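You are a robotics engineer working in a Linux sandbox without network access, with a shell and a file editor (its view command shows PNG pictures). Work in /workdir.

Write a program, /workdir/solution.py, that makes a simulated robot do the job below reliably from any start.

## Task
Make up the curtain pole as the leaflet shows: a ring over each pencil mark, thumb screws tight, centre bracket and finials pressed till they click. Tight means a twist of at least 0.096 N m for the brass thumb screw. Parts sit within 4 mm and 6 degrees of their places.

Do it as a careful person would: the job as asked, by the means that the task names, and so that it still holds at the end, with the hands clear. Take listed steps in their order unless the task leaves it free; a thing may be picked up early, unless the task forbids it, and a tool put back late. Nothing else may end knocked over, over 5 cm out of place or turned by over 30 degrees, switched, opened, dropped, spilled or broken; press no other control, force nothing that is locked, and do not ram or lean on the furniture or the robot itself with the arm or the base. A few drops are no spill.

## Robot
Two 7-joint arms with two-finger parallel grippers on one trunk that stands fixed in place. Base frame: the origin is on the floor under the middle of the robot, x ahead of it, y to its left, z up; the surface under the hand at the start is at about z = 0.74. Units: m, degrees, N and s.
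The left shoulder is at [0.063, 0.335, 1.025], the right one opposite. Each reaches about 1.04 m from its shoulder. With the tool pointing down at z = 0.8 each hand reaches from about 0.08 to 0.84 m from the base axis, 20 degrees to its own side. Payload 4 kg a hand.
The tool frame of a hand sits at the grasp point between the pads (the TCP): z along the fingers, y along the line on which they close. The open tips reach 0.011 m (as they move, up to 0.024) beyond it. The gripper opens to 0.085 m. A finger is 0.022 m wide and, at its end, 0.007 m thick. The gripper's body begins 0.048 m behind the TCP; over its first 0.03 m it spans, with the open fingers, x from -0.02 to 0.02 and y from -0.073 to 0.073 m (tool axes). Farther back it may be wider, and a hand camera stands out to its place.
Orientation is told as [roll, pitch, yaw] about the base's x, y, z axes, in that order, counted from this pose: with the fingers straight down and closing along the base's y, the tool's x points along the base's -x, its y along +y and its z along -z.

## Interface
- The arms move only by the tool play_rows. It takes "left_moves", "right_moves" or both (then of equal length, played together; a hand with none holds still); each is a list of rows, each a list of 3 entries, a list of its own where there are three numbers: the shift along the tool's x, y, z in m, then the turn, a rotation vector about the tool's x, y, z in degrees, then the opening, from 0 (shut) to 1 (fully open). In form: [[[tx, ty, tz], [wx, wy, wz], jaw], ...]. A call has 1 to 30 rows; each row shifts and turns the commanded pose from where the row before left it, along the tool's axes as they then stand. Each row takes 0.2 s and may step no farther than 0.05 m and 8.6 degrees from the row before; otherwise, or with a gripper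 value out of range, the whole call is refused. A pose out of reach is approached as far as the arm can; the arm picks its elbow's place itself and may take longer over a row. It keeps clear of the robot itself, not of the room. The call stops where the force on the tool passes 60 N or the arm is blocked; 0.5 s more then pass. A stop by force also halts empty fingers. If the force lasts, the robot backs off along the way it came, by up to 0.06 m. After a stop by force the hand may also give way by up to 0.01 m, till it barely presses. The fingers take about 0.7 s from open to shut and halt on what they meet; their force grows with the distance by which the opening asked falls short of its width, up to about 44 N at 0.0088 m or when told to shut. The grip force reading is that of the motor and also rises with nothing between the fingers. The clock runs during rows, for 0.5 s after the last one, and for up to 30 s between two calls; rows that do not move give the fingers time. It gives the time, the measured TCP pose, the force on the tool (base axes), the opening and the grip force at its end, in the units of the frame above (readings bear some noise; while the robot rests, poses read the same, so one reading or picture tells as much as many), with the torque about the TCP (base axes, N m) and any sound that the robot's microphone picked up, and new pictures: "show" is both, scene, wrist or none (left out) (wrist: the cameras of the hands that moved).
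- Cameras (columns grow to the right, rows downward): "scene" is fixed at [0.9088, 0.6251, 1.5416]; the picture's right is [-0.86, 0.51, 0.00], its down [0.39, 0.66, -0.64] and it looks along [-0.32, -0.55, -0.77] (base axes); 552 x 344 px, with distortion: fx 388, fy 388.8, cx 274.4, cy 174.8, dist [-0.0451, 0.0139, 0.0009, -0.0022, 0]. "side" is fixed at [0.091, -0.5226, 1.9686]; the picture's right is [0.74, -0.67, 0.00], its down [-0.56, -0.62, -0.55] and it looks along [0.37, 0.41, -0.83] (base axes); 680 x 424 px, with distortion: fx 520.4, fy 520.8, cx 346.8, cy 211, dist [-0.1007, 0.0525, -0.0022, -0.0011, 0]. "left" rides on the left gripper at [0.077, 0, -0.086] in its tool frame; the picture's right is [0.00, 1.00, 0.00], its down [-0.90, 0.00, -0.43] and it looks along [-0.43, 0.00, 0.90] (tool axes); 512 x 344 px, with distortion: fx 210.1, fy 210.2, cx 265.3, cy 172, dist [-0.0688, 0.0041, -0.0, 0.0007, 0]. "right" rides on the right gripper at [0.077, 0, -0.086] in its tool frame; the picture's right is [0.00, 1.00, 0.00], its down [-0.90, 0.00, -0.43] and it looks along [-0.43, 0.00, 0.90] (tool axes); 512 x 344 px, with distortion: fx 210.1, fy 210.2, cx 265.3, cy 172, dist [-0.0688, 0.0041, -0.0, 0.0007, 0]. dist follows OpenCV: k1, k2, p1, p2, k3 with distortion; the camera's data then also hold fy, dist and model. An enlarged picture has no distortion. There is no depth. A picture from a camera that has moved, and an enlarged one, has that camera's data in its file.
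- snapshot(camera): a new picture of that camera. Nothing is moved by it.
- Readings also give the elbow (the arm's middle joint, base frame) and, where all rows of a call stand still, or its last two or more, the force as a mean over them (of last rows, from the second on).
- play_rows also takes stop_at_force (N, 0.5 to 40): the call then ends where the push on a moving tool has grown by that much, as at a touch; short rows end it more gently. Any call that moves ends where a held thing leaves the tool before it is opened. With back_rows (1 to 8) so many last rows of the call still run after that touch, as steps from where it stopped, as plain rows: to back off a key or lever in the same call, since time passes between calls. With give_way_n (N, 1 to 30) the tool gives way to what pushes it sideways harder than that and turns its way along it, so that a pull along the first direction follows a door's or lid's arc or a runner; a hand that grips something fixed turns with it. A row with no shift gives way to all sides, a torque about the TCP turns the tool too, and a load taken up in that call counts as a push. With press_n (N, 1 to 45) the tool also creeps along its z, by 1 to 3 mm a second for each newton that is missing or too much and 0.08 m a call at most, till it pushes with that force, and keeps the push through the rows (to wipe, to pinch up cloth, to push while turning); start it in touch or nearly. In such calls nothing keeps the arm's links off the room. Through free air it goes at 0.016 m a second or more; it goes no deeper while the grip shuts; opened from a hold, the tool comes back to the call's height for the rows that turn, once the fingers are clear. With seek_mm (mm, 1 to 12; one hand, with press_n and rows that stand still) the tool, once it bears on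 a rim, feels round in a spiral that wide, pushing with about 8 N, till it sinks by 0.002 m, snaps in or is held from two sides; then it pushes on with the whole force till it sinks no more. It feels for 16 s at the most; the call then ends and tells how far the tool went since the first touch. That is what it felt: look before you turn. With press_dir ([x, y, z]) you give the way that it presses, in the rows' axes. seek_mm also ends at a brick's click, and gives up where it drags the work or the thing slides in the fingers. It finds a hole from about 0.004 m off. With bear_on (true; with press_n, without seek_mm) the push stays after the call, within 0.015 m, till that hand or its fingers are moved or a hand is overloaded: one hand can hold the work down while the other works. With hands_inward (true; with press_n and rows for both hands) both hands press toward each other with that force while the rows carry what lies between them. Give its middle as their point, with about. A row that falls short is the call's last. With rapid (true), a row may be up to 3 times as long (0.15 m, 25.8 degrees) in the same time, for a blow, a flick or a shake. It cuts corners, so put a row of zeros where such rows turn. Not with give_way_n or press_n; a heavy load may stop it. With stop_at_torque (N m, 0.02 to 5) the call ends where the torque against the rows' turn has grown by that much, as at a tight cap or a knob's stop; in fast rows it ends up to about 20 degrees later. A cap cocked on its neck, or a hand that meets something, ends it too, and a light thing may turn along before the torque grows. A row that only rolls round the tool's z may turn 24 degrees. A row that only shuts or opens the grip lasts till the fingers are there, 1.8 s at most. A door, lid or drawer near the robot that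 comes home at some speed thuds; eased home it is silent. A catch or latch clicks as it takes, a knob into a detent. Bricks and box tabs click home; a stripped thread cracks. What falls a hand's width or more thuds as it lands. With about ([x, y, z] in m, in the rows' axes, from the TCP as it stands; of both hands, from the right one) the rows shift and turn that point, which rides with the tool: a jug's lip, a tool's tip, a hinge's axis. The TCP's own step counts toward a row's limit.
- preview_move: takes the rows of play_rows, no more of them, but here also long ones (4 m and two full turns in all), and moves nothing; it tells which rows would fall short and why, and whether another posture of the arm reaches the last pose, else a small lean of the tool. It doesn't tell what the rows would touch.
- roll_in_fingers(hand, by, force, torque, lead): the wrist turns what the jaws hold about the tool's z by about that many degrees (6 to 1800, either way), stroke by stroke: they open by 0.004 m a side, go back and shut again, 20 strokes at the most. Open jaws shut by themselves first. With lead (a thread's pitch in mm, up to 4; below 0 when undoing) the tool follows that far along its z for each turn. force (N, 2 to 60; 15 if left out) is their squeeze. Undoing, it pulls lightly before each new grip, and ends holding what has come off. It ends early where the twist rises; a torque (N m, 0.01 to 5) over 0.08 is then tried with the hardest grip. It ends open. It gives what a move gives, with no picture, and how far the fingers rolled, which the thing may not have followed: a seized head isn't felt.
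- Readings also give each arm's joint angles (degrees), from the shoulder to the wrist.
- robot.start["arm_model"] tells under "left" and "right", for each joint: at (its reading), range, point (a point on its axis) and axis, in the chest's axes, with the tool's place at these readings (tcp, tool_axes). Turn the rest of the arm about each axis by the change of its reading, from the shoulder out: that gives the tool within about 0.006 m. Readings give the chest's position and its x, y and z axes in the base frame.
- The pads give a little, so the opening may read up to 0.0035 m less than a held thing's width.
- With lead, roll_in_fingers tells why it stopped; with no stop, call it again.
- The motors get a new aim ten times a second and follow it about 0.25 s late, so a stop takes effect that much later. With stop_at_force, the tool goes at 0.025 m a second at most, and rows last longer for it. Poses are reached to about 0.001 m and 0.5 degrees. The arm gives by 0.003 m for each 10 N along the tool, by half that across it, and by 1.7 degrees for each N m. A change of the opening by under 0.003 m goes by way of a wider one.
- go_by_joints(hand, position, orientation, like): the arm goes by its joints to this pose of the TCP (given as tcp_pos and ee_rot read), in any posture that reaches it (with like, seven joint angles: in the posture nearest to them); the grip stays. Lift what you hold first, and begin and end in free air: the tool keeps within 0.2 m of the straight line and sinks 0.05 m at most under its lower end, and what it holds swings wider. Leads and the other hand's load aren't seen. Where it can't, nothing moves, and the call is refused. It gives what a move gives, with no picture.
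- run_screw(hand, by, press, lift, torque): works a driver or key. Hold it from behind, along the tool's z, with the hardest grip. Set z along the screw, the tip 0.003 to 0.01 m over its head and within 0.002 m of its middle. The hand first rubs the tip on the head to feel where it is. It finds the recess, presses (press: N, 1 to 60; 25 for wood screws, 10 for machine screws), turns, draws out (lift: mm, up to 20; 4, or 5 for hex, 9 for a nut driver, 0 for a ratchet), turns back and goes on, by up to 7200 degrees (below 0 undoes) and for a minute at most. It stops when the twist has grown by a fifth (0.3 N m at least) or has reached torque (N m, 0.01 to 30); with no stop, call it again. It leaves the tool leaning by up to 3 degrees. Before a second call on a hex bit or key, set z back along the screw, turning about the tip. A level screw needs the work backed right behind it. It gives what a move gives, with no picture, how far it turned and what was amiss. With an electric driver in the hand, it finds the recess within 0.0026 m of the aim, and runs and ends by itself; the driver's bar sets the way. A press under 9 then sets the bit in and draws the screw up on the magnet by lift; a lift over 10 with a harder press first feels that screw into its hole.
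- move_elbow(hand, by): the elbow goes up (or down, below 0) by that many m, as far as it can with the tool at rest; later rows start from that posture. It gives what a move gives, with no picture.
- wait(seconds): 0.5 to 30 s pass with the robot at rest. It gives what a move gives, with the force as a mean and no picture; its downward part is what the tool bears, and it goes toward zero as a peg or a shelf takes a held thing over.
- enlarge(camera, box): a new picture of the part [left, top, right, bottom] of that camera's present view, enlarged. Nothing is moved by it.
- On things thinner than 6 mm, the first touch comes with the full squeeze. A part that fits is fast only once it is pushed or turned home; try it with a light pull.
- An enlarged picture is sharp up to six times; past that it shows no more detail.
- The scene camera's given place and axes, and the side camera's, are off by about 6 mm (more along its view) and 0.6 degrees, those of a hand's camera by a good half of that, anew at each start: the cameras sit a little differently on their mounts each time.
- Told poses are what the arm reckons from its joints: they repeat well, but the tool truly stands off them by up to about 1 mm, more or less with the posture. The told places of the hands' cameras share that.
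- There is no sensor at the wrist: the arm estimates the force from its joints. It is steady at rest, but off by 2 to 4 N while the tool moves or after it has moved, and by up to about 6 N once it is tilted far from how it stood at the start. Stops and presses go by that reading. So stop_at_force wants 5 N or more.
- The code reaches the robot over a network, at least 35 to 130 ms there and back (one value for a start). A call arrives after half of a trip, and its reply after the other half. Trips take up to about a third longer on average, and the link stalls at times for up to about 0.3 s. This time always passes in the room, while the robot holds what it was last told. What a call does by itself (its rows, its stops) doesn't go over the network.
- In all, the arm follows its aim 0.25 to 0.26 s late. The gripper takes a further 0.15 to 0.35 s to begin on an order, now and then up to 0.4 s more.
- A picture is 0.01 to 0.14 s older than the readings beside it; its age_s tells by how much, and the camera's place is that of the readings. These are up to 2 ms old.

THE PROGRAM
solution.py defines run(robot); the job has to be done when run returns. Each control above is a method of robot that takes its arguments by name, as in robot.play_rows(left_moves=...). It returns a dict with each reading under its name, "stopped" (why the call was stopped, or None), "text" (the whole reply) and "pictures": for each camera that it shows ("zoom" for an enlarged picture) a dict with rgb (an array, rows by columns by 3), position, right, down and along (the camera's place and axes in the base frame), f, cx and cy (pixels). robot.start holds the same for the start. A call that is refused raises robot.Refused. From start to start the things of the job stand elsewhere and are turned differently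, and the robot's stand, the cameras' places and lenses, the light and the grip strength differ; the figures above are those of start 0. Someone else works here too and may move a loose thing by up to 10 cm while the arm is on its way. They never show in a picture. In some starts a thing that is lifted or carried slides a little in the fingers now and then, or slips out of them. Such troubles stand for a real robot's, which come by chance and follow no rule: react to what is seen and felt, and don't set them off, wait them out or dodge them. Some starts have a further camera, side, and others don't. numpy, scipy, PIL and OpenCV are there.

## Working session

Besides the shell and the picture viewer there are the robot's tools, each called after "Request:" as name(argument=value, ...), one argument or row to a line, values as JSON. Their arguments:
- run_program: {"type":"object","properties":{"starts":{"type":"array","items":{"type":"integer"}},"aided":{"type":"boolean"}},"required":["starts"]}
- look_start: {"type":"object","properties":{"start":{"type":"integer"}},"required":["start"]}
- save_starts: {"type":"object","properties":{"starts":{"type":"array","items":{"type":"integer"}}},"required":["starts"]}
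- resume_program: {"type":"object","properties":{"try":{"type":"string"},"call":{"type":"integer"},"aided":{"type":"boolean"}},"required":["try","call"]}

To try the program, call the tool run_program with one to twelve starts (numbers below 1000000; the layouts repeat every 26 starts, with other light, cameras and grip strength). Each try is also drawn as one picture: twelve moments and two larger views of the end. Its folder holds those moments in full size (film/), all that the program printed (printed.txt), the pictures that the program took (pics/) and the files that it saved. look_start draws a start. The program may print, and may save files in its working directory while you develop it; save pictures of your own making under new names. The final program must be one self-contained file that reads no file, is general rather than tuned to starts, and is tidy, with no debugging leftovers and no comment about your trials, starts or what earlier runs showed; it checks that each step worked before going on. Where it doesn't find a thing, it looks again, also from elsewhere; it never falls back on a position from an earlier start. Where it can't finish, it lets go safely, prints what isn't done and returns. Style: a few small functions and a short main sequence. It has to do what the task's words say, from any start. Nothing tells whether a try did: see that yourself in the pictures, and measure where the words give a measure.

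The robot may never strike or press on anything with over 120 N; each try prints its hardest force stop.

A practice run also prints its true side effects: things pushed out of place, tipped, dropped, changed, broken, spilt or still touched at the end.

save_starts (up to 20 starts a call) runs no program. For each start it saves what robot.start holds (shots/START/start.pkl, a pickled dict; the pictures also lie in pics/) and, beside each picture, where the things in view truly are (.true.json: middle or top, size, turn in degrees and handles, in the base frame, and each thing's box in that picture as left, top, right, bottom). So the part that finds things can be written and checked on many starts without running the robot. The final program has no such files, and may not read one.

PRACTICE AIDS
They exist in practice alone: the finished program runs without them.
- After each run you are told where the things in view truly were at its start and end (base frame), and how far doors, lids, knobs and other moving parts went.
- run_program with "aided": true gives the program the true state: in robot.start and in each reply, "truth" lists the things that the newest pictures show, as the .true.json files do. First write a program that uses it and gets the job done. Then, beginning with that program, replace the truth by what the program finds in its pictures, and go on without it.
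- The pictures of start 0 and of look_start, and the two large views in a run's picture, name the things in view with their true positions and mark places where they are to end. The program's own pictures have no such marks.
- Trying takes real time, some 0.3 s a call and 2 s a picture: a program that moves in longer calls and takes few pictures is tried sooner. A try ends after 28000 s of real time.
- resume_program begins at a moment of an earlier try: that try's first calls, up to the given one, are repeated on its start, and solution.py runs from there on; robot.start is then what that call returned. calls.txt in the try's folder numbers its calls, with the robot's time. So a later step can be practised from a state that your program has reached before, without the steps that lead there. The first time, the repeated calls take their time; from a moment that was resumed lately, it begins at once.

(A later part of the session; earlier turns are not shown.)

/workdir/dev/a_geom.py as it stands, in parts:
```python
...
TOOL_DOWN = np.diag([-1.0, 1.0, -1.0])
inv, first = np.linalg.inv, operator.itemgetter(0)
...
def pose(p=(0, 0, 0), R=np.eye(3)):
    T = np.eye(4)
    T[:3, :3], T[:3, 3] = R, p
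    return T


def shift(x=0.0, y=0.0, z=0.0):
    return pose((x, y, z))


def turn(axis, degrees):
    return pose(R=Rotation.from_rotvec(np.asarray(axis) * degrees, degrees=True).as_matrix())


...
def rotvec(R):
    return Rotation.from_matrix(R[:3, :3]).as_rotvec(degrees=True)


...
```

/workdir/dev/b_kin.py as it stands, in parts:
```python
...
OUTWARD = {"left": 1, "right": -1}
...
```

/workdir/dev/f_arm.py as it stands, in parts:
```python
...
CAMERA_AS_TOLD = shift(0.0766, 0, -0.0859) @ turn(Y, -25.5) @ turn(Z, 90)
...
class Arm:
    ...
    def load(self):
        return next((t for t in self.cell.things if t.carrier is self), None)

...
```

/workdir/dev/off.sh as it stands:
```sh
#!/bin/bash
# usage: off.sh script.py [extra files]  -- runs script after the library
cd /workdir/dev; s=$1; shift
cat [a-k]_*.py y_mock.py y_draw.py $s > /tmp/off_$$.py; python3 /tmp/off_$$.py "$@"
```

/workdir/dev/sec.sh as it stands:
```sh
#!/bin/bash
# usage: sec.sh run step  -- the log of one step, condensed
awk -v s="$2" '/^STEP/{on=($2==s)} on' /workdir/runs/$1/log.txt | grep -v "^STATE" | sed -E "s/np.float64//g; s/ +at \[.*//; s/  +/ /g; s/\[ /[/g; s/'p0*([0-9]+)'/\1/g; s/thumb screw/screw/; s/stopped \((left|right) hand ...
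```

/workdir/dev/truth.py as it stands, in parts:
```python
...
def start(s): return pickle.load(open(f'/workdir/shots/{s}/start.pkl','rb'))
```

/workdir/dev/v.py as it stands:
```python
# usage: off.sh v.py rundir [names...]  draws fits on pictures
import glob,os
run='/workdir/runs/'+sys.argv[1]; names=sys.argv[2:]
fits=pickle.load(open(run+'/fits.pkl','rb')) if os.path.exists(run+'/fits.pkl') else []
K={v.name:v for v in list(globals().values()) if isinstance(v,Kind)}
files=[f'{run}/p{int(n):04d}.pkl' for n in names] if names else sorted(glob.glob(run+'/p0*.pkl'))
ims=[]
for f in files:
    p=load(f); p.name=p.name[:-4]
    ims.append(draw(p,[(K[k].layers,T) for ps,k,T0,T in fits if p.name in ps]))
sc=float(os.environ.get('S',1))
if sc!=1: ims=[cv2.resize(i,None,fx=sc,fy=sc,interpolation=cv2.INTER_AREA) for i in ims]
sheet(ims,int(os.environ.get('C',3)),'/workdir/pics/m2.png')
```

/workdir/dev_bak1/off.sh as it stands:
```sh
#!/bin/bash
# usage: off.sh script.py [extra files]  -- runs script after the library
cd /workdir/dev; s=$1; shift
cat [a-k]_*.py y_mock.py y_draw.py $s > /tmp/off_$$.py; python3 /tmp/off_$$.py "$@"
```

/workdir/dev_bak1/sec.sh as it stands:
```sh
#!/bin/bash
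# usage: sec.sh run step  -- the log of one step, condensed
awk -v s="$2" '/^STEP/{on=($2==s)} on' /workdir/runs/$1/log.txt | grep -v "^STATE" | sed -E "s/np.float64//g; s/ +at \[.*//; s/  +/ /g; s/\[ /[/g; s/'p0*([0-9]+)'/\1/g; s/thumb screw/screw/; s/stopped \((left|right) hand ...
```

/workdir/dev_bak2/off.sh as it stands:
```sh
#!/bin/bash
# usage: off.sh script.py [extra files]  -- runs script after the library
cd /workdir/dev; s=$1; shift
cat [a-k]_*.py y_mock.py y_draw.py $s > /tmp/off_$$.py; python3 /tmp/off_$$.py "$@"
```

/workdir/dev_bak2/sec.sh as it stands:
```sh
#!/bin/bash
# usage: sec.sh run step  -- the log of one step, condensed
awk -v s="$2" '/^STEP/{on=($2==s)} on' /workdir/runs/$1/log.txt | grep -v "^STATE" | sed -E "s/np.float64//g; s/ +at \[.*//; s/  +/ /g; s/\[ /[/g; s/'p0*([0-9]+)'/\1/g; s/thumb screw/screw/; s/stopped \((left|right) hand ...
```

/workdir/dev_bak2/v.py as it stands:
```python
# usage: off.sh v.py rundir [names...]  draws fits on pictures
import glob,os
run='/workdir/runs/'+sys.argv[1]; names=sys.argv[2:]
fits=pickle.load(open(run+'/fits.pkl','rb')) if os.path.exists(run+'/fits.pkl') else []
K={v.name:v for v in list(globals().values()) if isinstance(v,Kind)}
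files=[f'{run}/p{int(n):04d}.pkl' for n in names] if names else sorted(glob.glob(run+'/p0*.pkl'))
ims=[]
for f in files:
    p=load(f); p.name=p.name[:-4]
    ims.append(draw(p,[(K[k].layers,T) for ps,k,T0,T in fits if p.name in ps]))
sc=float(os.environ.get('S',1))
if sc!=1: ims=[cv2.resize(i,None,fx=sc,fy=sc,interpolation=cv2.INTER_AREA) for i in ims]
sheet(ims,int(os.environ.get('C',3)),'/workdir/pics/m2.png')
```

View /workdir/pics/m2.png

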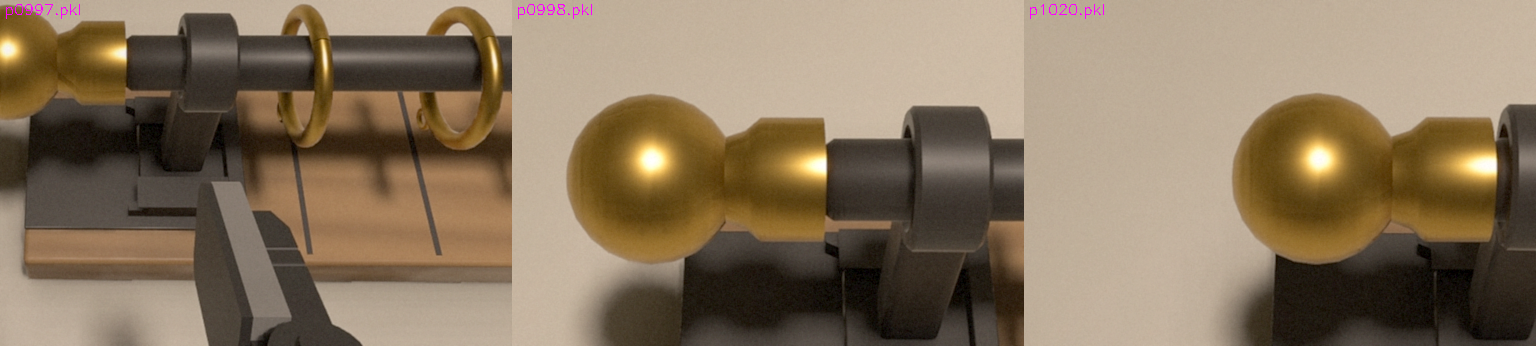

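```bash
cd /workdir/dev; ./sec.sh 033_start227 5 | cut -c1-210 | sed -E 's/the force on the tool changed.*//' | awk '/PLAN/{n++} n>=3' | head -50; ./off.sh v.py 033_start227 313 405 336
```

```text
 PLAN screw left grip 0 0.1 direct
 #485 914.1 go l0 [0.7012 0.0156 0.8297] [1.0 42.8 90.9] F [2.9 -1.1 1.4] g 0.0276 0.2 [-3, 68, -34, 54, -14, 55, 88] 
 #486 915.5 pl l1 [0.7011 0.0155 0.83] [1.0 42.8 90.9] F [2.2 -0.55 1.6] g 0.0504 0.0 
 fit screw [487] d=[-0.02 -0.34 -0. ] r=[-0. -0. -0.08] q=0.95 n=104
 #488 916.9 pl l1 [0.7011 0.0155 0.8299] [1.0 42.8 90.9] F [2.33 -0.81 1.58] g 0.0336 0.0 
 #489 918.4 pl l4 [0.7008 -0.0327 0.7785] [1.1 42.8 90.9] F [3.4 1.9 1.6] g 0.0336 0.0 
 fit screw [490] d=[-0.04 -0.02 0.01] r=[-0. -0. 0.01] q=1.00 n=142
 #491 919.8 pl l1 [0.7007 -0.0323 0.7787] [1.1 42.7 90.9] F [3.8 1.86 1.46] g 0.0196 21.3 
 fit screw [492] d=[-1.35 -0.09 -0. ] r=[-0. -0. -0.24] q=1.00 n=98
 #493 921.4 pl l4 [0.7008 -0.0319 0.8377] [1.1 42.7 90.9] F [2.2 -1.3 0.1] g 0.0196 20.4 
 #494 926.4 go l0 [0.7079 -0.0339 0.8319] [0.4 14.1 135.9] F [3.7 1.7 -0.3] g 0.0196 20.6 [18, 65, -32, 44, 28, 62, 5] 
 #495 931.5 go l0 [0.7713 -0.0626 0.9899] [-0.1 45.1 -165.8] F [5.7 1.1 1.8] g 0.0196 21.2 [34, 61, -30, 38, 70, 70, -76] 
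 #496 932.7 go l0 [0.7919 -0.062 0.9288] [-0.1 45.0 -165.8] F [4.4 -0.4 0.1] g 0.0196 21.5 [33, 66, -28, 37, 70, 65, -78] 
 fit screw [497] d=[0.58 -0.19 0.24] r=[0.06 0.12 0.05] q=0.54 n=82
 fit screw [497] d=[2.6 -0.28 -2.57] r=[0.27 0.26 0.19] q=0.73 n=78
 fit batten [498] d=[-0.7 -0.92 0.05] r=[-0. -0. -0.22] q=0.99 n=206
 #499 934.3 pl l2 [0.79 -0.0626 0.8863] [0.6 45.2 -165.7] F [2.1 3.0 0.2] g 0.0196 20.8 
 fit screw [500] d=[-0.24 -0.18 -0.02] r=[0.03 0.24 0.02] q=0.71 n=76
 fit screw [500] d=[-0.53 -0.29 0.39] r=[0.18 -3.79 0.1 ] q=0.87 n=76
 fit batten [501] d=[0.24 -0.02 0.09] r=[-0. -0. -0.01] q=0.99 n=232
 #502 935.7 pl l1 [0.7903 -0.0629 0.8868] [1.1 46.9 -165.3] F [3.6 3.1 -1.4] g 0.0196 21.0 
 #503 936.5 pl l1 [0.7902 -0.0629 0.8863] [0.5 47.9 -165.8] F [4.4 2.6 0.1] g 0.0196 20.7 
 #504 938.3 pl l7 {'stop_at_force': 5} [0.7903 -0.0631 0.8833] [0.4 48.5 -165.9] F [3.3 1.7 1.1] g 0.0196 21.4 stopped in row 6 (left hand): 
 screw rests at 5.615345414599155
 #505 939.1 pl l1 [0.7903 -0.0623 0.8859] [1.0 48.7 -165.4] F [3.3 1.7 -1.1] g 0.0196 21.0 
 fit screw [506] d=[0.01 -0.14 0.3 ] r=[0.02 0.31 0.01] q=0.64 n=78
 fit screw [506] d=[-0.91 -0.2 0.58] r=[0.16 4.68 0.11] q=0.89 n=76
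 fit batten [507] d=[0.49 0.33 0.07] r=[-0. -0. 0.01] q=0.99 n=206
 #508 940.3 pl l1 [0.7913 -0.0623 0.8877] [1.8 43.9 -164.8] F [3.8 1.0 0.9] g 0.0196 21.1 
 #509 941.1 pl l1 [0.7913 -0.0625 0.8887] [0.9 44.2 -165.5] F [4.2 1.6 1.3] g 0.0196 20.9 
 #510 943.2 pl l8 {'stop_at_force': 5} [0.7913 -0.0626 0.8825] [0.9 44.3 -165.5] F [2.8 2.8 2.2] g 0.0196 20.9 stopped in row 7 (left hand): 
 screw rests at 3.064453375039328
 #511 944.1 pl l1 [0.7916 -0.0626 0.8897] [1.6 43.8 -165.0] F [1.2 2.6 -0.2] g 0.0196 20.9 
 fit screw [512] d=[0.1 -0.23 0.02] r=[0.04 -0.01 0.03] q=0.59 n=78
 fit screw [512] d=[0.63 -0.26 -1.79] r=[0.29 3.47 0.23] q=0.73 n=78
 fit batten [513] d=[0.03 0.69 0.14] r=[0. -0. 0.02] q=0.98 n=248
 #514 945.3 pl l1 [0.7923 -0.0617 0.8868] [2.0 40.3 -165.3] F [4.3 1.3 -1.7] g 0.0196 20.7 
 #515 947.4 pl l8 {'stop_at_force': 5} [0.7927 -0.0617 0.8832] [2.0 40.5 -165.3] F [3.6 0.5 -0.4] g 0.0196 21.0 stopped in row 7 (left hand): 
 screw rests at 4.849525545893546
 #516 950.2 pl l11 [0.7935 -0.0563 0.883] [1.5 40.8 154.9] F [3.4 0.6 4.1] g 0.0196 20.5 
 #517 951.5 pl l1 [0.7934 -0.0564 0.8809] [1.3 40.4 155.2] F [3.42 0.01 1.96] g 0.0276 0.1 
 #518 952.9 pl l3 [0.7587 -0.0388 0.927] [1.2 40.4 155.2] F [4.8 0.2 0.9] g 0.0276 0.0 
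 #519 956.3 go l0 [0.5999 0.3803 1.0404] [0.1 22.4 -179.9] F [3.3 1.5 -0.7] g 0.0276 0.0 [-38, 24, -45, 90, 22, 52, -12] 
 #520 959.8 go r0 [0.7778 -0.0918 0.9255] [0.0 35.0 -126.2] F [1.5 -2.4 -2.7] g 0.0236 0.0 [-6, 56, -36, 59, 7, 44, 40] 
 #521 960.9 pl r1 [0.7775 -0.0913 0.9254] [0.0 35.0 -126.2] F [1.09 -2.16 -2.47] g 0.0336 0.1 
 fit batten [522] d=[-0.24 0.91 -0.09] r=[0. -0. -0.25] q=1.00 n=262
 fit screw [523] d=[-0.3 -1.17 -0. ] r=[0. -0. -0.] q=0.89 n=114
 #524 962.6 pl r3 [0.7969 -0.0637 0.8758] [0.0 35.0 -126.1] F [1.3 -1.3 -3.2] g 0.0336 0.0 
 fit screw [525] d=[-0.22 -0.43 -0. ] r=[-0. 0. -0.] q=1.00 n=141
 #526 963.6 pl r1 [0.7974 -0.0649 0.8759] [0.0 35.0 -126.2] F [1.3 -1.2 -2.9] g 0.0336 0.0 
```

View /workdir/pics/m2.png

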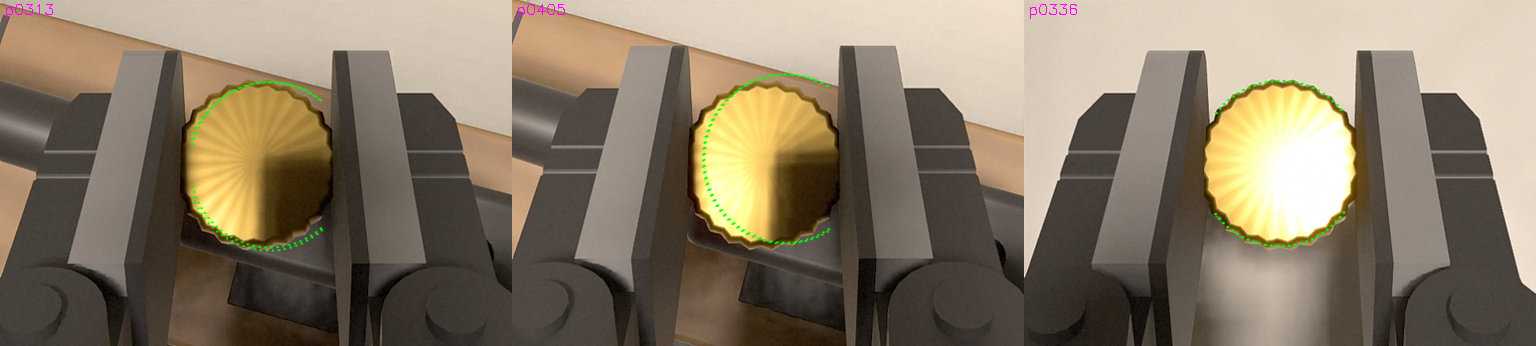

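```bash
cd /workdir/dev; cat > /tmp/t1.txt <<'EOF'
import glob
for run in sys.argv[1:]:
    out=[]
    for f in sorted(glob.glob(f'/workdir/runs/{run}/p0*.pkl')):
        d=pickle.load(open(f,'rb'))
        axes = Rotation.from_matrix(np.column_stack([d["right"], d["down"], d["along"]])).as_matrix()
        tool = pose(d["position"], axes) @ inv(CAMERA_AS_TOLD)
        D=inv(d['T'])@tool
        out.append((f[-8:-4],D[:3,3]*1000,rotvec(D),d.get('age_s')))
    a=np.array([np.r_[o[1],o[2]] for o in out]); print(run,len(a),'median',np.median(a,0),'p90',np.quantile(np.abs(a),.9,0),'max',np.abs(a).max(0))
    for o in out:
        if np.linalg.norm(o[1])>1.2: print('  ',o)
print(d.keys())
EOF
./off.sh /tmp/t1.txt 033_start227 | head -40; grep -n "^  #31[0-3]\|^  #40[1-5]" ../runs/033_start227/log.txt | cut -c1-200; grep -n "enlarge" ../runs/033_start227/calls.txt | head -3
```

```text
033_start227 304 median [-0.5553 -0.6115 -0.2076  0.0782 -0.0258  0.0172] p90 [0.8903 1.0461 0.7803 0.1355 0.0912 0.0729] max [2.0699 2.0922 2.1963 0.2602 0.3271 0.1334]
   ('0004', array([-0.5788, -0.9443, -0.5132]), array([ 0.0553, -0.0074, -0.0025]), 0.107)
   ('0010', array([-0.7897, -0.8548, -0.4166]), array([0.0596, 0.0035, 0.0061]), 0.085)
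   ('0026', array([-0.7882,  0.292 , -1.0659]), array([ 0.07  , -0.0823, -0.0107]), 0.086)
   ('0030', array([ 0.1356, -0.7793, -0.9283]), array([ 0.0164, -0.0498,  0.0396]), 0.091)
   ('0051', array([-0.7299, -1.2749,  0.0217]), array([ 0.0527, -0.0708, -0.019 ]), 0.106)
   ('0061', array([-0.7206, -1.0016, -0.4743]), array([0.092 , 0.0874, 0.0057]), 0.103)
   ('0067', array([-0.6803, -1.1006, -0.2656]), array([ 0.1056, -0.0527, -0.0006]), 0.101)
   ('0108', array([-0.8067,  0.8602, -0.493 ]), array([ 0.0461, -0.0072, -0.0406]), 0.083)
   ('0111', array([-0.9693,  0.8986, -0.1041]), array([-0.0301, -0.059 , -0.0128]), 0.104)
   ('0115', array([-0.6395,  1.0362, -0.3729]), array([-0.068 , -0.0735,  0.0098]), 0.108)
   ('0116', array([-0.4693,  1.2105, -0.1579]), array([-0.0869, -0.0647,  0.0166]), 0.095)
   ('0135', array([-0.7349, -0.8808, -0.5794]), array([0.1203, 0.002 , 0.0369]), 0.096)
   ('0136', array([-0.6529, -0.8798, -0.6367]), array([0.1179, 0.002 , 0.0385]), 0.106)
   ('0165', array([ 0.5276, -1.1405,  0.0612]), array([-0.0114,  0.1158,  0.0186]), 0.102)
   ('0188', array([-0.963 , -0.9252, -0.2905]), array([ 0.0881, -0.0419, -0.0149]), 0.09)
   ('0215', array([-1.219 , -1.3736,  0.1332]), array([ 0.2002, -0.025 , -0.031 ]), 0.085)
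   ('0225', array([-0.5157, -1.0259, -0.6357]), array([ 0.107 , -0.0194, -0.0258]), 0.085)
   ('0231', array([ 0.0008, -0.9396, -1.2729]), array([ 0.0808, -0.0584,  0.0951]), 0.102)
   ('0233', array([-0.7371, -1.0703, -0.5627]), array([ 0.0358, -0.0445, -0.0309]), 0.095)
   ('0237', array([-0.7592, -0.9767, -0.0821]), array([ 0.0566, -0.0138, -0.0118]), 0.096)
   ('0257', array([-0.3513, -0.9098, -0.9802]), array([0.1362, 0.0897, 0.0171]), 0.083)
   ('0263', array([-0.6466, -0.8801, -0.5011]), array([ 0.0821, -0.0325, -0.037 ]), 0.094)
   ('0302', array([-0.956 ,  0.6371, -0.6994]), array([-0.015 , -0.0311, -0.0417]), 0.094)
   ('0313', array([-0.4102, -1.2434, -0.5368]), array([ 0.097 , -0.063 ,  0.0404]), 0.083)
   ('0324', array([-0.8364, -1.1737, -0.2687]), array([ 0.0911, -0.027 ,  0.0648]), 0.097)
   ('0336', array([-0.8869,  0.8265, -0.8009]), array([-0.0111, -0.0828, -0.0384]), 0.112)
   ('0348', array([-1.0538, -0.6418, -0.1155]), array([ 0.1345, -0.0476,  0.0252]), 0.099)
   ('0354', array([-0.4871, -1.1674, -0.3536]), array([ 0.1031, -0.0449, -0.028 ]), 0.092)
   ('0358', array([-0.6947, -1.0657, -0.3833]), array([ 0.011 , -0.0417,  0.0361]), 0.089)
   ('0362', array([-0.7761, -1.0497, -0.4736]), array([ 0.0369, -0.0443, -0.0368]), 0.099)
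   ('0366', array([-1.0088, -0.8414, -0.3674]), array([ 0.056 , -0.0336, -0.0372]), 0.097)
   ('0395', array([-0.7831,  0.8028, -0.8439]), array([ 0.006 , -0.0453, -0.0166]), 0.087)
   ('0398', array([-0.7384,  0.9845, -0.9381]), array([-0.0395, -0.0634, -0.019 ]), 0.095)
   ('0400', array([-0.8597,  1.1018, -0.6441]), array([ 0.0303, -0.0607, -0.0353]), 0.094)
   ('0405', array([-2.0411, -1.6072,  0.5268]), array([0.0321, 0.0473, 0.0956]), 0.109)
   ('0416', array([-0.8991, -0.9601, -0.3803]), array([ 0.1359, -0.0755, -0.0367]), 0.093)
   ('0428', array([-0.4559,  0.9467, -0.8167]), array([-0.0427, -0.0349, -0.0343]), 0.087)
   ('0434', array([-0.4918, -1.129 , -0.242 ]), array([-0.0021, -0.0672,  0.0238]), 0.097)
   ('0440', array([-1.0368, -0.9956, -0.4441]), array([0.1421, 0.0409, 0.0195]), 0.102)
657:  #310 590.0 go l0  [0.738 0.1302 0.8241] [1.2 8.8 142.3] F [5.2 1.1 -0.7]  g 0.0196 21.3 [6, 63, -26, 47, 21, 65, 14]  
658:  #311 595.6 go l0  [0.7708 -0.0631 0.99] [0.1 44.9 -166.5] F [3.7 1.2 0.3]  g 0.0196 20.6 [33, 60, -30, 39, 69, 69, -76]  
659:  #312 597.4 go l0  [0.7905 -0.0635 0.9292] [0.1 45.0 -166.5] F [1.8 0.7 -0.4]  g 0.0196 20.3 [33, 66, -29, 38, 72, 65, -78]  
841:  #401 753.3 pl l4  [0.6998 -0.0312 0.838] [-0.1 41.8 89.9] F [2.9 -0.1 0.7]  g 0.0196 20.8   
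842:  #402 758.3 go l0  [0.7088 -0.0336 0.8345] [-0.5 14.2 135.4] F [3.4 0.1 0.5]  g 0.0196 21.2 [17, 65, -33, 45, 30, 62, 4]  
843:  #403 763.4 go l0  [0.7708 -0.0622 0.9905] [-0.2 45.0 -166.2] F [4.8 4.5 -0.3]  g 0.0196 21.0 [33, 61, -30, 38, 70, 70, -76]  
844:  #404 764.5 go l0  [0.7914 -0.0626 0.9302] [-0.2 44.9 -166.2] F [5.1 2.7 -0.1]  g 0.0196 20.8 [33, 66, -28, 37, 70, 65, -78]  
4:4 18.3 s enlarge
6:6 20.2 s enlarge
8:8 22.3 s enlargeException ignored on flushing sys.stdout:
BrokenPipeError: [Errno 32] Broken pipe
```

```bash
cd /workdir/dev; cat > /tmp/t1.txt <<'EOF'
import glob
for run in sys.argv[1:]:
  out=[]
  for f in sorted(glob.glob(f'/workdir/runs/{run}/p0*.pkl')):
        d=pickle.load(open(f,'rb'))
        axes = Rotation.from_matrix(np.column_stack([d["right"], d["down"], d["along"]])).as_matrix()
        cam=pose(d["position"], axes); told=d['T']@CAMERA_AS_TOLD
        out.append((f[-8:-4],d['side'],(cam[:3,3]-told[:3,3])*1000,rotvec(cam@inv(told)),d['T'],d['position']))
  for s in OUTWARD:
    o=[x for x in out if x[1]==s]
    a=np.array([np.r_[x[2],x[3]] for x in o]); print(run,s,len(a),'median',np.median(a,0).round(2),'mad',(1.5*np.median(np.abs(a-np.median(a,0)),0)).round(2),'max',np.abs(a).max(0).round(2))
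    # fit const base + const tool
    A=np.vstack([np.c_[np.eye(3),x[4][:3,:3]] for x in o]); b=a[:,:3].ravel(); c=np.linalg.lstsq(A,b,rcond=None)[0]; print('    base',c[:3].round(2),'tool',c[3:].round(2),'res',(A@c-b).std().round(2))
print(out[5][5])
EOF
./off.sh /tmp/t1.txt 033_start227 033_start221 033_start231 033_start212 031_start160
```

```text
033_start227 left 167 median [-0.81  0.69 -0.01  0.08  0.03  0.03] mad [0.26 0.25 0.24 0.04 0.03 0.04] max [1.51 1.46 2.39 0.23 0.33 0.17]
    base [-0.77  0.7  -0.35] tool [ 0.17  0.01 -0.33] res 0.31
033_start227 right 137 median [-0.31  0.15 -0.29  0.09  0.05  0.03] mad [0.21 0.27 0.2  0.04 0.04 0.04] max [1.16 1.   0.79 0.21 0.14 0.15]
    base [-0.37  0.08 -0.56] tool [ 0.25 -0.03 -0.21] res 0.25
033_start221 left 98 median [ 0.95  0.48 -0.02 -0.06  0.06  0.06] mad [0.21 0.25 0.29 0.02 0.04 0.04] max [1.36 1.02 1.08 0.16 0.14 0.14]
    base [ 0.89  0.45 -0.26] tool [ 0.3  -0.01 -0.13] res 0.24
033_start221 right 185 median [ 0.27  0.33 -0.26 -0.06  0.07  0.06] mad [0.16 0.24 0.26 0.04 0.04 0.04] max [0.76 1.41 1.49 0.13 0.19 0.21]
    base [ 0.26  0.32 -0.47] tool [ 0.15  0.02 -0.16] res 0.28
033_start231 left 159 median [-0.88 -0.46  0.03  0.07  0.02  0.02] mad [0.22 0.2  0.24 0.05 0.05 0.04] max [1.92 1.95 3.2  0.33 0.23 0.15]
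    base [-0.88 -0.45 -0.36] tool [ 0.27 -0.02 -0.29] res 0.3
033_start231 right 128 median [-0.28 -0.33 -0.27  0.07  0.01  0.01] mad [0.2  0.2  0.16 0.03 0.04 0.04] max [0.7  0.96 0.8  0.15 0.09 0.2 ]
    base [-0.24 -0.29 -0.55] tool [ 0.17  0.04 -0.24] res 0.19
033_start212 left 226 median [ 1.08 -0.88 -0.02 -0.02  0.01  0.04] mad [0.16 0.2  0.17 0.03 0.04 0.03] max [1.89 1.67 0.83 0.24 0.13 0.19]
    base [ 0.98 -0.89 -0.56] tool [ 0.34 -0.05 -0.43] res 0.2
033_start212 right 79 median [ 0.59 -0.1  -0.38 -0.03  0.01  0.02] mad [0.16 0.21 0.19 0.04 0.03 0.04] max [1.08 0.74 0.82 0.1  0.1  0.09]
    base [ 0.28 -0.48 -0.73] tool [ 0.44 -0.37 -0.19] res 0.19
031_start160 left 126 median [-1.12  0.3   0.01  0.04 -0.06  0.04] mad [0.17 0.22 0.21 0.03 0.04 0.04] max [2.18 0.92 0.83 0.13 0.38 0.12]
    base [-1.19  0.32 -0.31] tool [ 0.26  0.02 -0.23] res 0.23
031_start160 right 69 median [-0.41 -0.1  -0.35  0.04 -0.06  0.05] mad [0.27 0.21 0.25 0.03 0.03 0.04] max [1.45 0.68 0.84 0.13 0.16 0.12]
    base [-0.42 -0.12 -0.59] tool [ 0.21  0.01 -0.24] res 0.26
[ 0.6329 -0.2411  1.1395]
```

```bash
cd /workdir/dev; cat > /tmp/t1.txt <<'EOF'
import glob
for n in (0,3,7,12):
  s=start_of(n)
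  for side in OUTWARD:
    d=s['pictures'][side]; axes = Rotation.from_matrix(np.column_stack([d["right"], d["down"], d["along"]])).as_matrix()
    T=pose(s[side+'_tcp_pos'],Rotation.from_euler('xyz',s[side+'_ee_rot'],degrees=True).as_matrix()@TOOL_DOWN)
    cam=pose(d["position"], axes); told=T@CAMERA_AS_TOLD
    print(n,side,((cam[:3,3]-told[:3,3])*1000).round(2),rotvec(cam@inv(told)).round(2),d['position'],d['along'])
run='033_start227'
for n in (312,313,404,405,496,497,498,500,501,506,507):
  try: d=pickle.load(open(f'/workdir/runs/{run}/p{n:04d}.pkl','rb'))
  except: continue
  print(n,d['T'][:3,3],d['position'],d['along'],d['age_s'])
print(d.keys())
EOF
./off.sh /tmp/t1.txt; ls ../runs/033_start227/pics | head -5; cat ../runs/033_start227/pics/*313*.json | head -60
```

```text
0 left [-0.85  0.72 -0.07] [ 0.01  0.11 -0.09] [0.4781 0.3932 1.0761] [ 0.4303  0.0003 -0.9027]
0 right [-0.6  0.5 -0.3] [ 0.02  0.1  -0.11] [ 0.4381 -0.1716  1.074 ] [ 0.429  -0.0005 -0.9033]
3 left [ 0.35 -0.82 -0.37] [0.02 0.01 0.08] [0.4394 0.1718 1.1169] [ 0.4319  0.0001 -0.9019]
3 right [ 0.4 -0.3 -0.2] [-0.03  0.01  0.07] [ 0.4315 -0.1939  1.0719] [ 0.4304  0.     -0.9027]
7 left [ 0.35 -0.63  0.07] [ 0.14 -0.    0.04] [0.4684 0.3611 1.1227] [ 0.429   0.0017 -0.9034]
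7 right [-0.9  0.  -1. ] [ 0.11  0.04 -0.02] [ 0.3604 -0.1397  1.1649] [ 0.4298  0.0017 -0.9029]
12 left [-1.    0.77 -0.1 ] [-0.03  0.04 -0.04] [0.3546 0.1592 1.1789] [ 0.4299  0.0008 -0.9028]
12 right [-0.5  0.  -0.1] [-0.05  0.03 -0.09] [ 0.4225 -0.2139  1.0913] [ 0.43   -0.0016 -0.9029]
313 [ 0.7905 -0.0635  0.9292] [ 0.7833 -0.064   1.0442] [ 0.3235  0.078  -0.9431] 0.083
405 [ 0.7914 -0.0626  0.9302] [ 0.7838 -0.0633  1.0433] [ 0.3223  0.0837 -0.9429] 0.109
497 [ 0.7919 -0.062   0.9288] [ 0.7845 -0.0632  1.0437] [ 0.3233  0.0855 -0.9424] 0.094
498 [ 0.7919 -0.062   0.9288] [ 0.7845 -0.0632  1.0441] [ 0.3235  0.0854 -0.9424] 0.104
500 [ 0.79   -0.0626  0.8863] [ 0.7819 -0.0628  1.0009] [ 0.3285  0.0747 -0.9416] 0.089
501 [ 0.79   -0.0626  0.8863] [ 0.782  -0.0626  1.0011] [ 0.3282  0.0748 -0.9417] 0.112
506 [ 0.7903 -0.0623  0.8859] [ 0.7755 -0.0638  1.0003] [ 0.3844  0.084  -0.9193] 0.095
507 [ 0.7903 -0.0623  0.8859] [ 0.7755 -0.0639  1.0004] [ 0.3847  0.0841 -0.9192] 0.098
dict_keys(['position', 'right', 'down', 'along', 'f', 'cx', 'cy', 'age_s', 'rgb', 'side', 'gap', 'camera', 'things', 'T', 'q', 'other_q', 'other_T', 'bounds', 'truth'])
000_left.json
000_left.png
000_right.json
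000_right.png
000_scene.jsoncat: '../runs/033_start227/pics/*313*.json': No such file or directory
```

```bash
cd /workdir/dev; ls -d ../runs/0[12]*_start{0,3,6,8,13,20,21} 2>/dev/null | while read d; do echo -n "$d $(ls $d/p0*.pkl 2>/dev/null | wc -l);  "; done; cat > /tmp/t1.txt <<'EOF'
import glob,re
def off(d,T):
    axes = Rotation.from_matrix(np.column_stack([d["right"], d["down"], d["along"]])).as_matrix()
    cam=pose(d["position"], axes); told=T@CAMERA_AS_TOLD
    return np.r_[(cam[:3,3]-told[:3,3])*1000,rotvec(cam@inv(told))]
best={}
for run in sorted(glob.glob('/workdir/runs/0[12]*_start*')):
  n=int(re.findall(r'start(\d+)',run)[0]); fs=glob.glob(run+'/p0*.pkl')
  if n<26 and len(fs)>len(best.get(n,[])): best[n]=fs
for n,fs in best.items():
  s=start_of(n); ds=[pickle.load(open(f,'rb')) for f in fs]
  for side in OUTWARD:
    T=pose(s[side+'_tcp_pos'],Rotation.from_euler('xyz',s[side+'_ee_rot'],degrees=True).as_matrix()@TOOL_DOWN)
    a=np.array([off(d,d['T']) for d in ds if d['side']==side and 'T' in d])
    if len(a): print(n,side,len(a),'start',off(s['pictures'][side],T).round(2),'run',np.median(a,0).round(2))
EOF
./off.sh /tmp/t1.txt
```

```text
../runs/010_start0 2;  ../runs/010_start13 2;  ../runs/010_start20 2;  ../runs/010_start3 2;  ../runs/010_start6 2;  ../runs/010_start8 2;  ../runs/011_start0 0;  ../runs/012_start0 16;  ../runs/013_start0 11;  ../runs/014_start0 0;  ../runs/015_start0 0;  ../runs/016_start0 13;  ../runs/017_start0 0;  ../runs/018_start0 3;  ../runs/019_start0 10;  ../runs/020_start0 40;  ../runs/021_start0 43;  ../runs/022_start0 11;  ../runs/023_start0 32;  ../runs/024_start0 43;  ../runs/025_start0 0;  ../runs/026_start0 43;  ../runs/027_start0 62;  0 left 50 start [-0.85  0.72 -0.07  0.01  0.11 -0.09] run [-0.52  0.71  0.03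  0.02  0.07 -0.07]
0 right 12 start [-0.6   0.5  -0.3   0.02  0.1  -0.11] run [-0.54  0.25 -0.2   0.02  0.07 -0.05]
13 left 2 start [-1.6  -0.6  -0.1   0.04  0.01 -0.03] run [-0.93 -0.38  0.26  0.   -0.02 -0.02]
20 left 2 start [-1.7   0.05 -0.2   0.05 -0.05  0.  ] run [-1.17  0.04  0.17 -0.01 -0.04  0.04]
3 left 2 start [ 0.35 -0.82 -0.37  0.02  0.01  0.08] run [ 0.98 -0.65  0.15 -0.    0.02  0.12]
6 left 2 start [-1.2  -0.85 -0.23 -0.03  0.02 -0.06] run [-0.78 -0.43 -0.16 -0.05  0.06  0.02]
8 left 2 start [ 1.15 -0.3  -0.17 -0.07  0.08 -0.1 ] run [ 1.32 -0.11  0.11 -0.11 -0.04 -0.06]
```

```bash
cd /workdir/dev; cat > /tmp/t1.txt <<'EOF'
import glob,re
CAM=shift(0.0769, 0, -0.0861) @ turn(Y, -25.5) @ turn(Z, 90)
def off(d,T):
    axes = Rotation.from_matrix(np.column_stack([d["right"], d["down"], d["along"]])).as_matrix()
    cam=pose(d["position"], axes); told=T@CAM
    return np.r_[(cam[:3,3]-told[:3,3])*1000,rotvec(cam@inv(told))]
G=collections.defaultdict(list)
for run in sys.argv[1:]:
  calls={int(l.split()[0]):l.split()[3] for l in open(f'/workdir/runs/{run}/calls.txt') if l[0].isdigit()}
  ds={int(f[-8:-4]):pickle.load(open(f,'rb')) for f in glob.glob(f'/workdir/runs/{run}/p0*.pkl')}
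  for side in OUTWARD:
    ks=[k for k in ds if ds[k]['side']==side]; a=np.array([off(ds[k],ds[k]['T']) for k in ks]); a-=np.median(a,0)
    for k,v in zip(ks,a):
        j=k-1
        while calls.get(j)in('enlarge','snapshot'): j-=1
        G[calls.get(j),min(k-j,2)].append([np.linalg.norm(v[:3]),np.linalg.norm(v[3:])])
for k,v in G.items(): print(k,len(v),np.quantile(v,[.5,.9,.99,1],axis=0).T.round(2).tolist())
EOF
./off.sh /tmp/t1.txt 033_start227 033_start221 033_start231 033_start212
```

```text
('play_rows', 1) 349 [[0.34, 0.6, 1.12, 2.54], [0.06, 0.09, 0.14, 0.16]]
('go_by_joints', 1) 583 [[0.28, 0.51, 0.89, 2.28], [0.05, 0.09, 0.15, 0.38]]
('play_rows', 2) 117 [[0.44, 0.86, 1.51, 2.04], [0.07, 0.13, 0.19, 0.29]]
('go_by_joints', 2) 130 [[0.3, 0.79, 1.2, 3.46], [0.06, 0.1, 0.24, 0.25]]
```

```bash
cd /workdir/dev; ./sec.sh 033_start227 8 | cut -c1-170 | awk '!/fit batten/ || !b++ {print} /#/{b=0}' | sed -n '1,62p'
```

```text
STEP 8 left ring 2
 PLAN ring left grip 4 2.6 direct
 #877 1580.0 go l0 [0.5454 0.2333 0.8696] [0.1 18.2 176.9] F [4.2 0.2 -1.0] g 0.0127 0.1 [-20, 37, -49, 110, 57, 38, -60] 
 #878 1581.5 pl l1 [0.5456 0.2332 0.8697] [0.1 18.2 176.9] F [4.28 -0.11 -0.82] g 0.0499 0.0 
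 fit ring [879] d=[0.06 0.44 -0.03] r=[-0.03 0.05 1.17] q=0.97 n=190
 #880 1583.1 pl l1 [0.5455 0.2332 0.8697] [0.1 18.2 176.9] F [4.34 -0.29 -0.92] g 0.0187 0.1 
 #881 1584.6 pl l4 [0.5674 0.2316 0.8024] [0.2 17.9 178.0] F [2.6 1.8 1.9] g 0.0187 0.1 
 fit ring [882] d=[0.56 -0.02 -0.06] r=[0.25 -0.02 -0.57] q=0.94 n=212
 #883 1585.6 pl l1 [0.5673 0.2318 0.8029] [0.1 18.0 177.9] F [2.5 1.7 1.3] g 0.0187 0.1 
 #884 1587.2 pl l1 [0.5677 0.2313 0.8031] [0.1 18.0 177.4] F [2.4 2.44 0.67] g 0.0048 17.8 
 fit ring [885] d=[-0.01 0.46 0.04] r=[-0.17 0.05 -1.16] q=0.93 n=162
 #886 1588.8 pl l4 [0.5679 0.2317 0.8639] [0.1 18.0 177.4] F [3.0 1.4 1.2] g 0.0048 18.0 
 #887 1592.0 go l0 [0.7735 0.1603 0.8832] [0.0 17.9 178.7] F [3.2 0.3 -1.5] g 0.0048 18.7 [11, 55, -11, 53, 16, 56, -22] 
 fit ring [888] d=[0.02 -0.21 -0.22] r=[-0.12 0.13 -0.19] q=0.84 n=192
 fit ring [888] d=[3.17 -0.01 -2.16] r=[-0.15 4.02 -0.06] q=0.81 n=217
 seam 1.5000000000000002 1.36
 fit batten [889] d=[0.68 -0.08 -0.12] r=[0. 0. -0.04] q=0.97 n=481
 fit half pole [890] d=[0.06 0.01 0.07] r=[0.08 -0. -0.1 ] q=0.99 n=122
 #891 1593.7 pl l2 [0.7738 0.1592 0.8435] [-0.2 19.5 179.5] F [3.7 0.1 0.7] g 0.0048 17.9 
 #892 1596.1 pl l9 [0.7662 0.0276 0.8471] [-0.3 19.3 179.6] F [3.3 0.7 -0.4] g 0.0048 17.9 
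 fit ring [893] d=[0.27 0.44 0.35] r=[0.11 0.03 0.48] q=0.99 n=171
 fit ring [893] d=[0.24 0.25 0.65] r=[0.25 -0.03 0.85] q=0.98 n=174
 seam -1.0 1.1
 fit batten [894] d=[-0.1 0.25 0.1 ] r=[-0. -0. 0.09] q=0.99 n=397
 fit half pole [895] d=[0.06 -0.22 -0.02] r=[-0.02 0. -0.05] q=0.96 n=101
 #896 1597.5 pl l1 [0.7666 0.0274 0.8428] [0.1 18.3 -179.8] F [4.0 0.7 0.3] g 0.0048 17.9 
 #897 1598.4 pl l1 [0.7668 0.0273 0.8409] [0.1 18.4 -179.9] F [2.7 2.5 2.1] g 0.0048 18.2 
 #898 1599.6 pl l1 [0.7663 0.0274 0.8391] [0.1 18.4 -179.9] F [3.37 2.79 2.34] g 0.0127 0.0 
 #899 1600.8 pl l3 [0.7471 0.0275 0.8958] [0.1 18.4 -179.9] F [3.1 1.7 -0.7] g 0.0127 0.0 
 #900 1606.6 go l0 [0.7127 0.0302 0.8891] [-0.4 55.0 178.6] F [2.6 2.8 -0.5] g 0.0127 0.1 [20, 50, -26, 95, 114, 46, -125] 
 fit batten [901] d=[-0.65 -0.39 0.04] r=[-0. 0. -0.08] q=1.00 n=331
 fit ring [902] d=[-1.07 -0.03 -0.15] r=[-0.25 0. 0.78] q=1.00 n=220
 seam 9.0 0.78
 PLACE ring True [-1.5 -0. -0.1] [-0.3 9. 0.8]
 #903 1612.1 go l0 [0.7408 0.0282 0.9076] [0.1 21.0 179.5] F [2.7 2.3 -1.6] g 0.0127 0.2 [19, 56, -24, 50, 35, 61, -42] 
 #904 1613.5 pl l1 [0.7407 0.0283 0.9075] [0.0 21.0 179.5] F [3.12 2.16 -1.26] g 0.0499 0.0 
 fit ring [905] d=[-0.47 0.36 -0.01] r=[0.7 0.01 0.43] q=0.94 n=217
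 #906 1615.1 pl l1 [0.7407 0.0283 0.9075] [0.0 21.0 179.5] F [3.07 2.22 -0.78] g 0.0187 0.1 
 #907 1616.5 pl l4 [0.7657 0.028 0.8427] [-0.5 21.0 179.7] F [1.9 2.1 2.3] g 0.0187 0.1 
 fit ring [908] d=[-0.08 0.37 -0.05] r=[0.29 -0.08 -0.98] q=0.95 n=255
 #909 1617.6 pl l1 [0.7656 0.0285 0.8419] [-0.5 21.0 179.2] F [2.0 1.5 1.4] g 0.0187 0.0 
 #910 1618.9 pl l1 [0.7655 0.0285 0.8419] [-0.5 20.9 179.2] F [2.11 1.39 1.03] g 0.0048 18.6 
 fit ring [911] d=[0.26 0.21 0.17] r=[-0.03 -0.08 -2.82] q=0.97 n=194
 #912 1620.1 pl l2 [0.7641 0.0272 0.8458] [0.8 29.5 -177.8] F [2.8 2.3 0.1] g 0.0048 18.5 
 #913 1620.9 pl l1 [0.7638 0.0267 0.8452] [0.7 29.4 -177.8] F [2.7 1.4 -0.4] g 0.0048 18.4 
 fit ring [914] d=[-0.39 0.07 -0.14] r=[0.15 -0.07 0.06] q=0.89 n=175
 fit ring [914] d=[-0.69 0.05 -0.46] r=[0.31 1.69 0.14] q=0.87 n=169
 seam -0.5 1.46
 fit batten [915] d=[0.56 -0.06 0.02] r=[-0. 0. 0.04] q=1.00 n=384
 fit half pole [916] d=[-0.09 0.26 -0.05] r=[-0.04 0. 0.16] q=0.99 n=101
 #917 1622.3 pl l1 [0.7649 0.0273 0.8394] [1.1 29.1 -177.6] F [2.8 1.2 1.8] g 0.0048 19.0 
 #918 1623.3 pl l1 [0.7635 0.0261 0.8387] [0.7 29.4 -177.8] F [2.2 0.1 0.3] g 0.0048 18.9 
 #919 1624.1 pl l1 [0.7648 0.0269 0.8399] [0.8 29.5 -177.8] F [2.4 0.8 1.1] g 0.0048 18.2 
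 #920 1624.9 pl l1 [0.7647 0.0268 0.8368] [1.0 29.4 -177.6] F [2.8 -0.3 0.3] g 0.0048 18.7 
 #921 1626.1 pl l1 [0.7646 0.0266 0.8357] [1.1 29.2 -177.6] F [2.43 0.07 0.35] g 0.0127 0.0 
 #922 1627.3 pl l3 [0.7347 0.0271 0.8878] [1.2 29.2 -177.6] F [4.3 0.1 -1.1] g 0.0127 0.0 
 #923 1631.9 go l0 [0.713 0.0294 0.8896] [-0.2 54.9 178.4] F [3.1 0.6 -0.5] g 0.0127 0.0 [20, 50, -27, 95, 114, 46, -125] 
 fit batten [924] d=[-0.24 0.31 0.04] r=[-0. 0. -0.02] q=1.00 n=307
 fit ring [925] d=[-0.9 -0.59 -0.14] r=[-0.39 0. 0.27] q=1.00 n=212
 seam 8.0 0.61
 PLACE ring True [-1.3 -0.6 -0.1] [-0.4 8. 0.2]
 #926 1637.3 go l0 [0.7392 0.0291 0.9062] [0.5 21.8 179.2] F [3.8 2.1 0.8] g 0.0127 0.0 [18, 55, -24, 52, 35, 59, -43] 
```

```bash
cd /workdir; ls pics | head -50; ls runs | head -20; ls runs/001* runs/002* | head -40
```

```text
leaf.png
m.png
m1.png
m134.png
m2.png
m3.png
003_start0
004_start0
005_start0
006_start0
007_start0
008_start0
009_start0
009_start21
010_start0
010_start13
010_start20
010_start3
010_start6
010_start8
011_start0
012_start0
013_start0
014_start0
015_start0
016_start0ls: cannot access 'runs/001*': No such file or directory
ls: cannot access 'runs/002*': No such file or directory
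```

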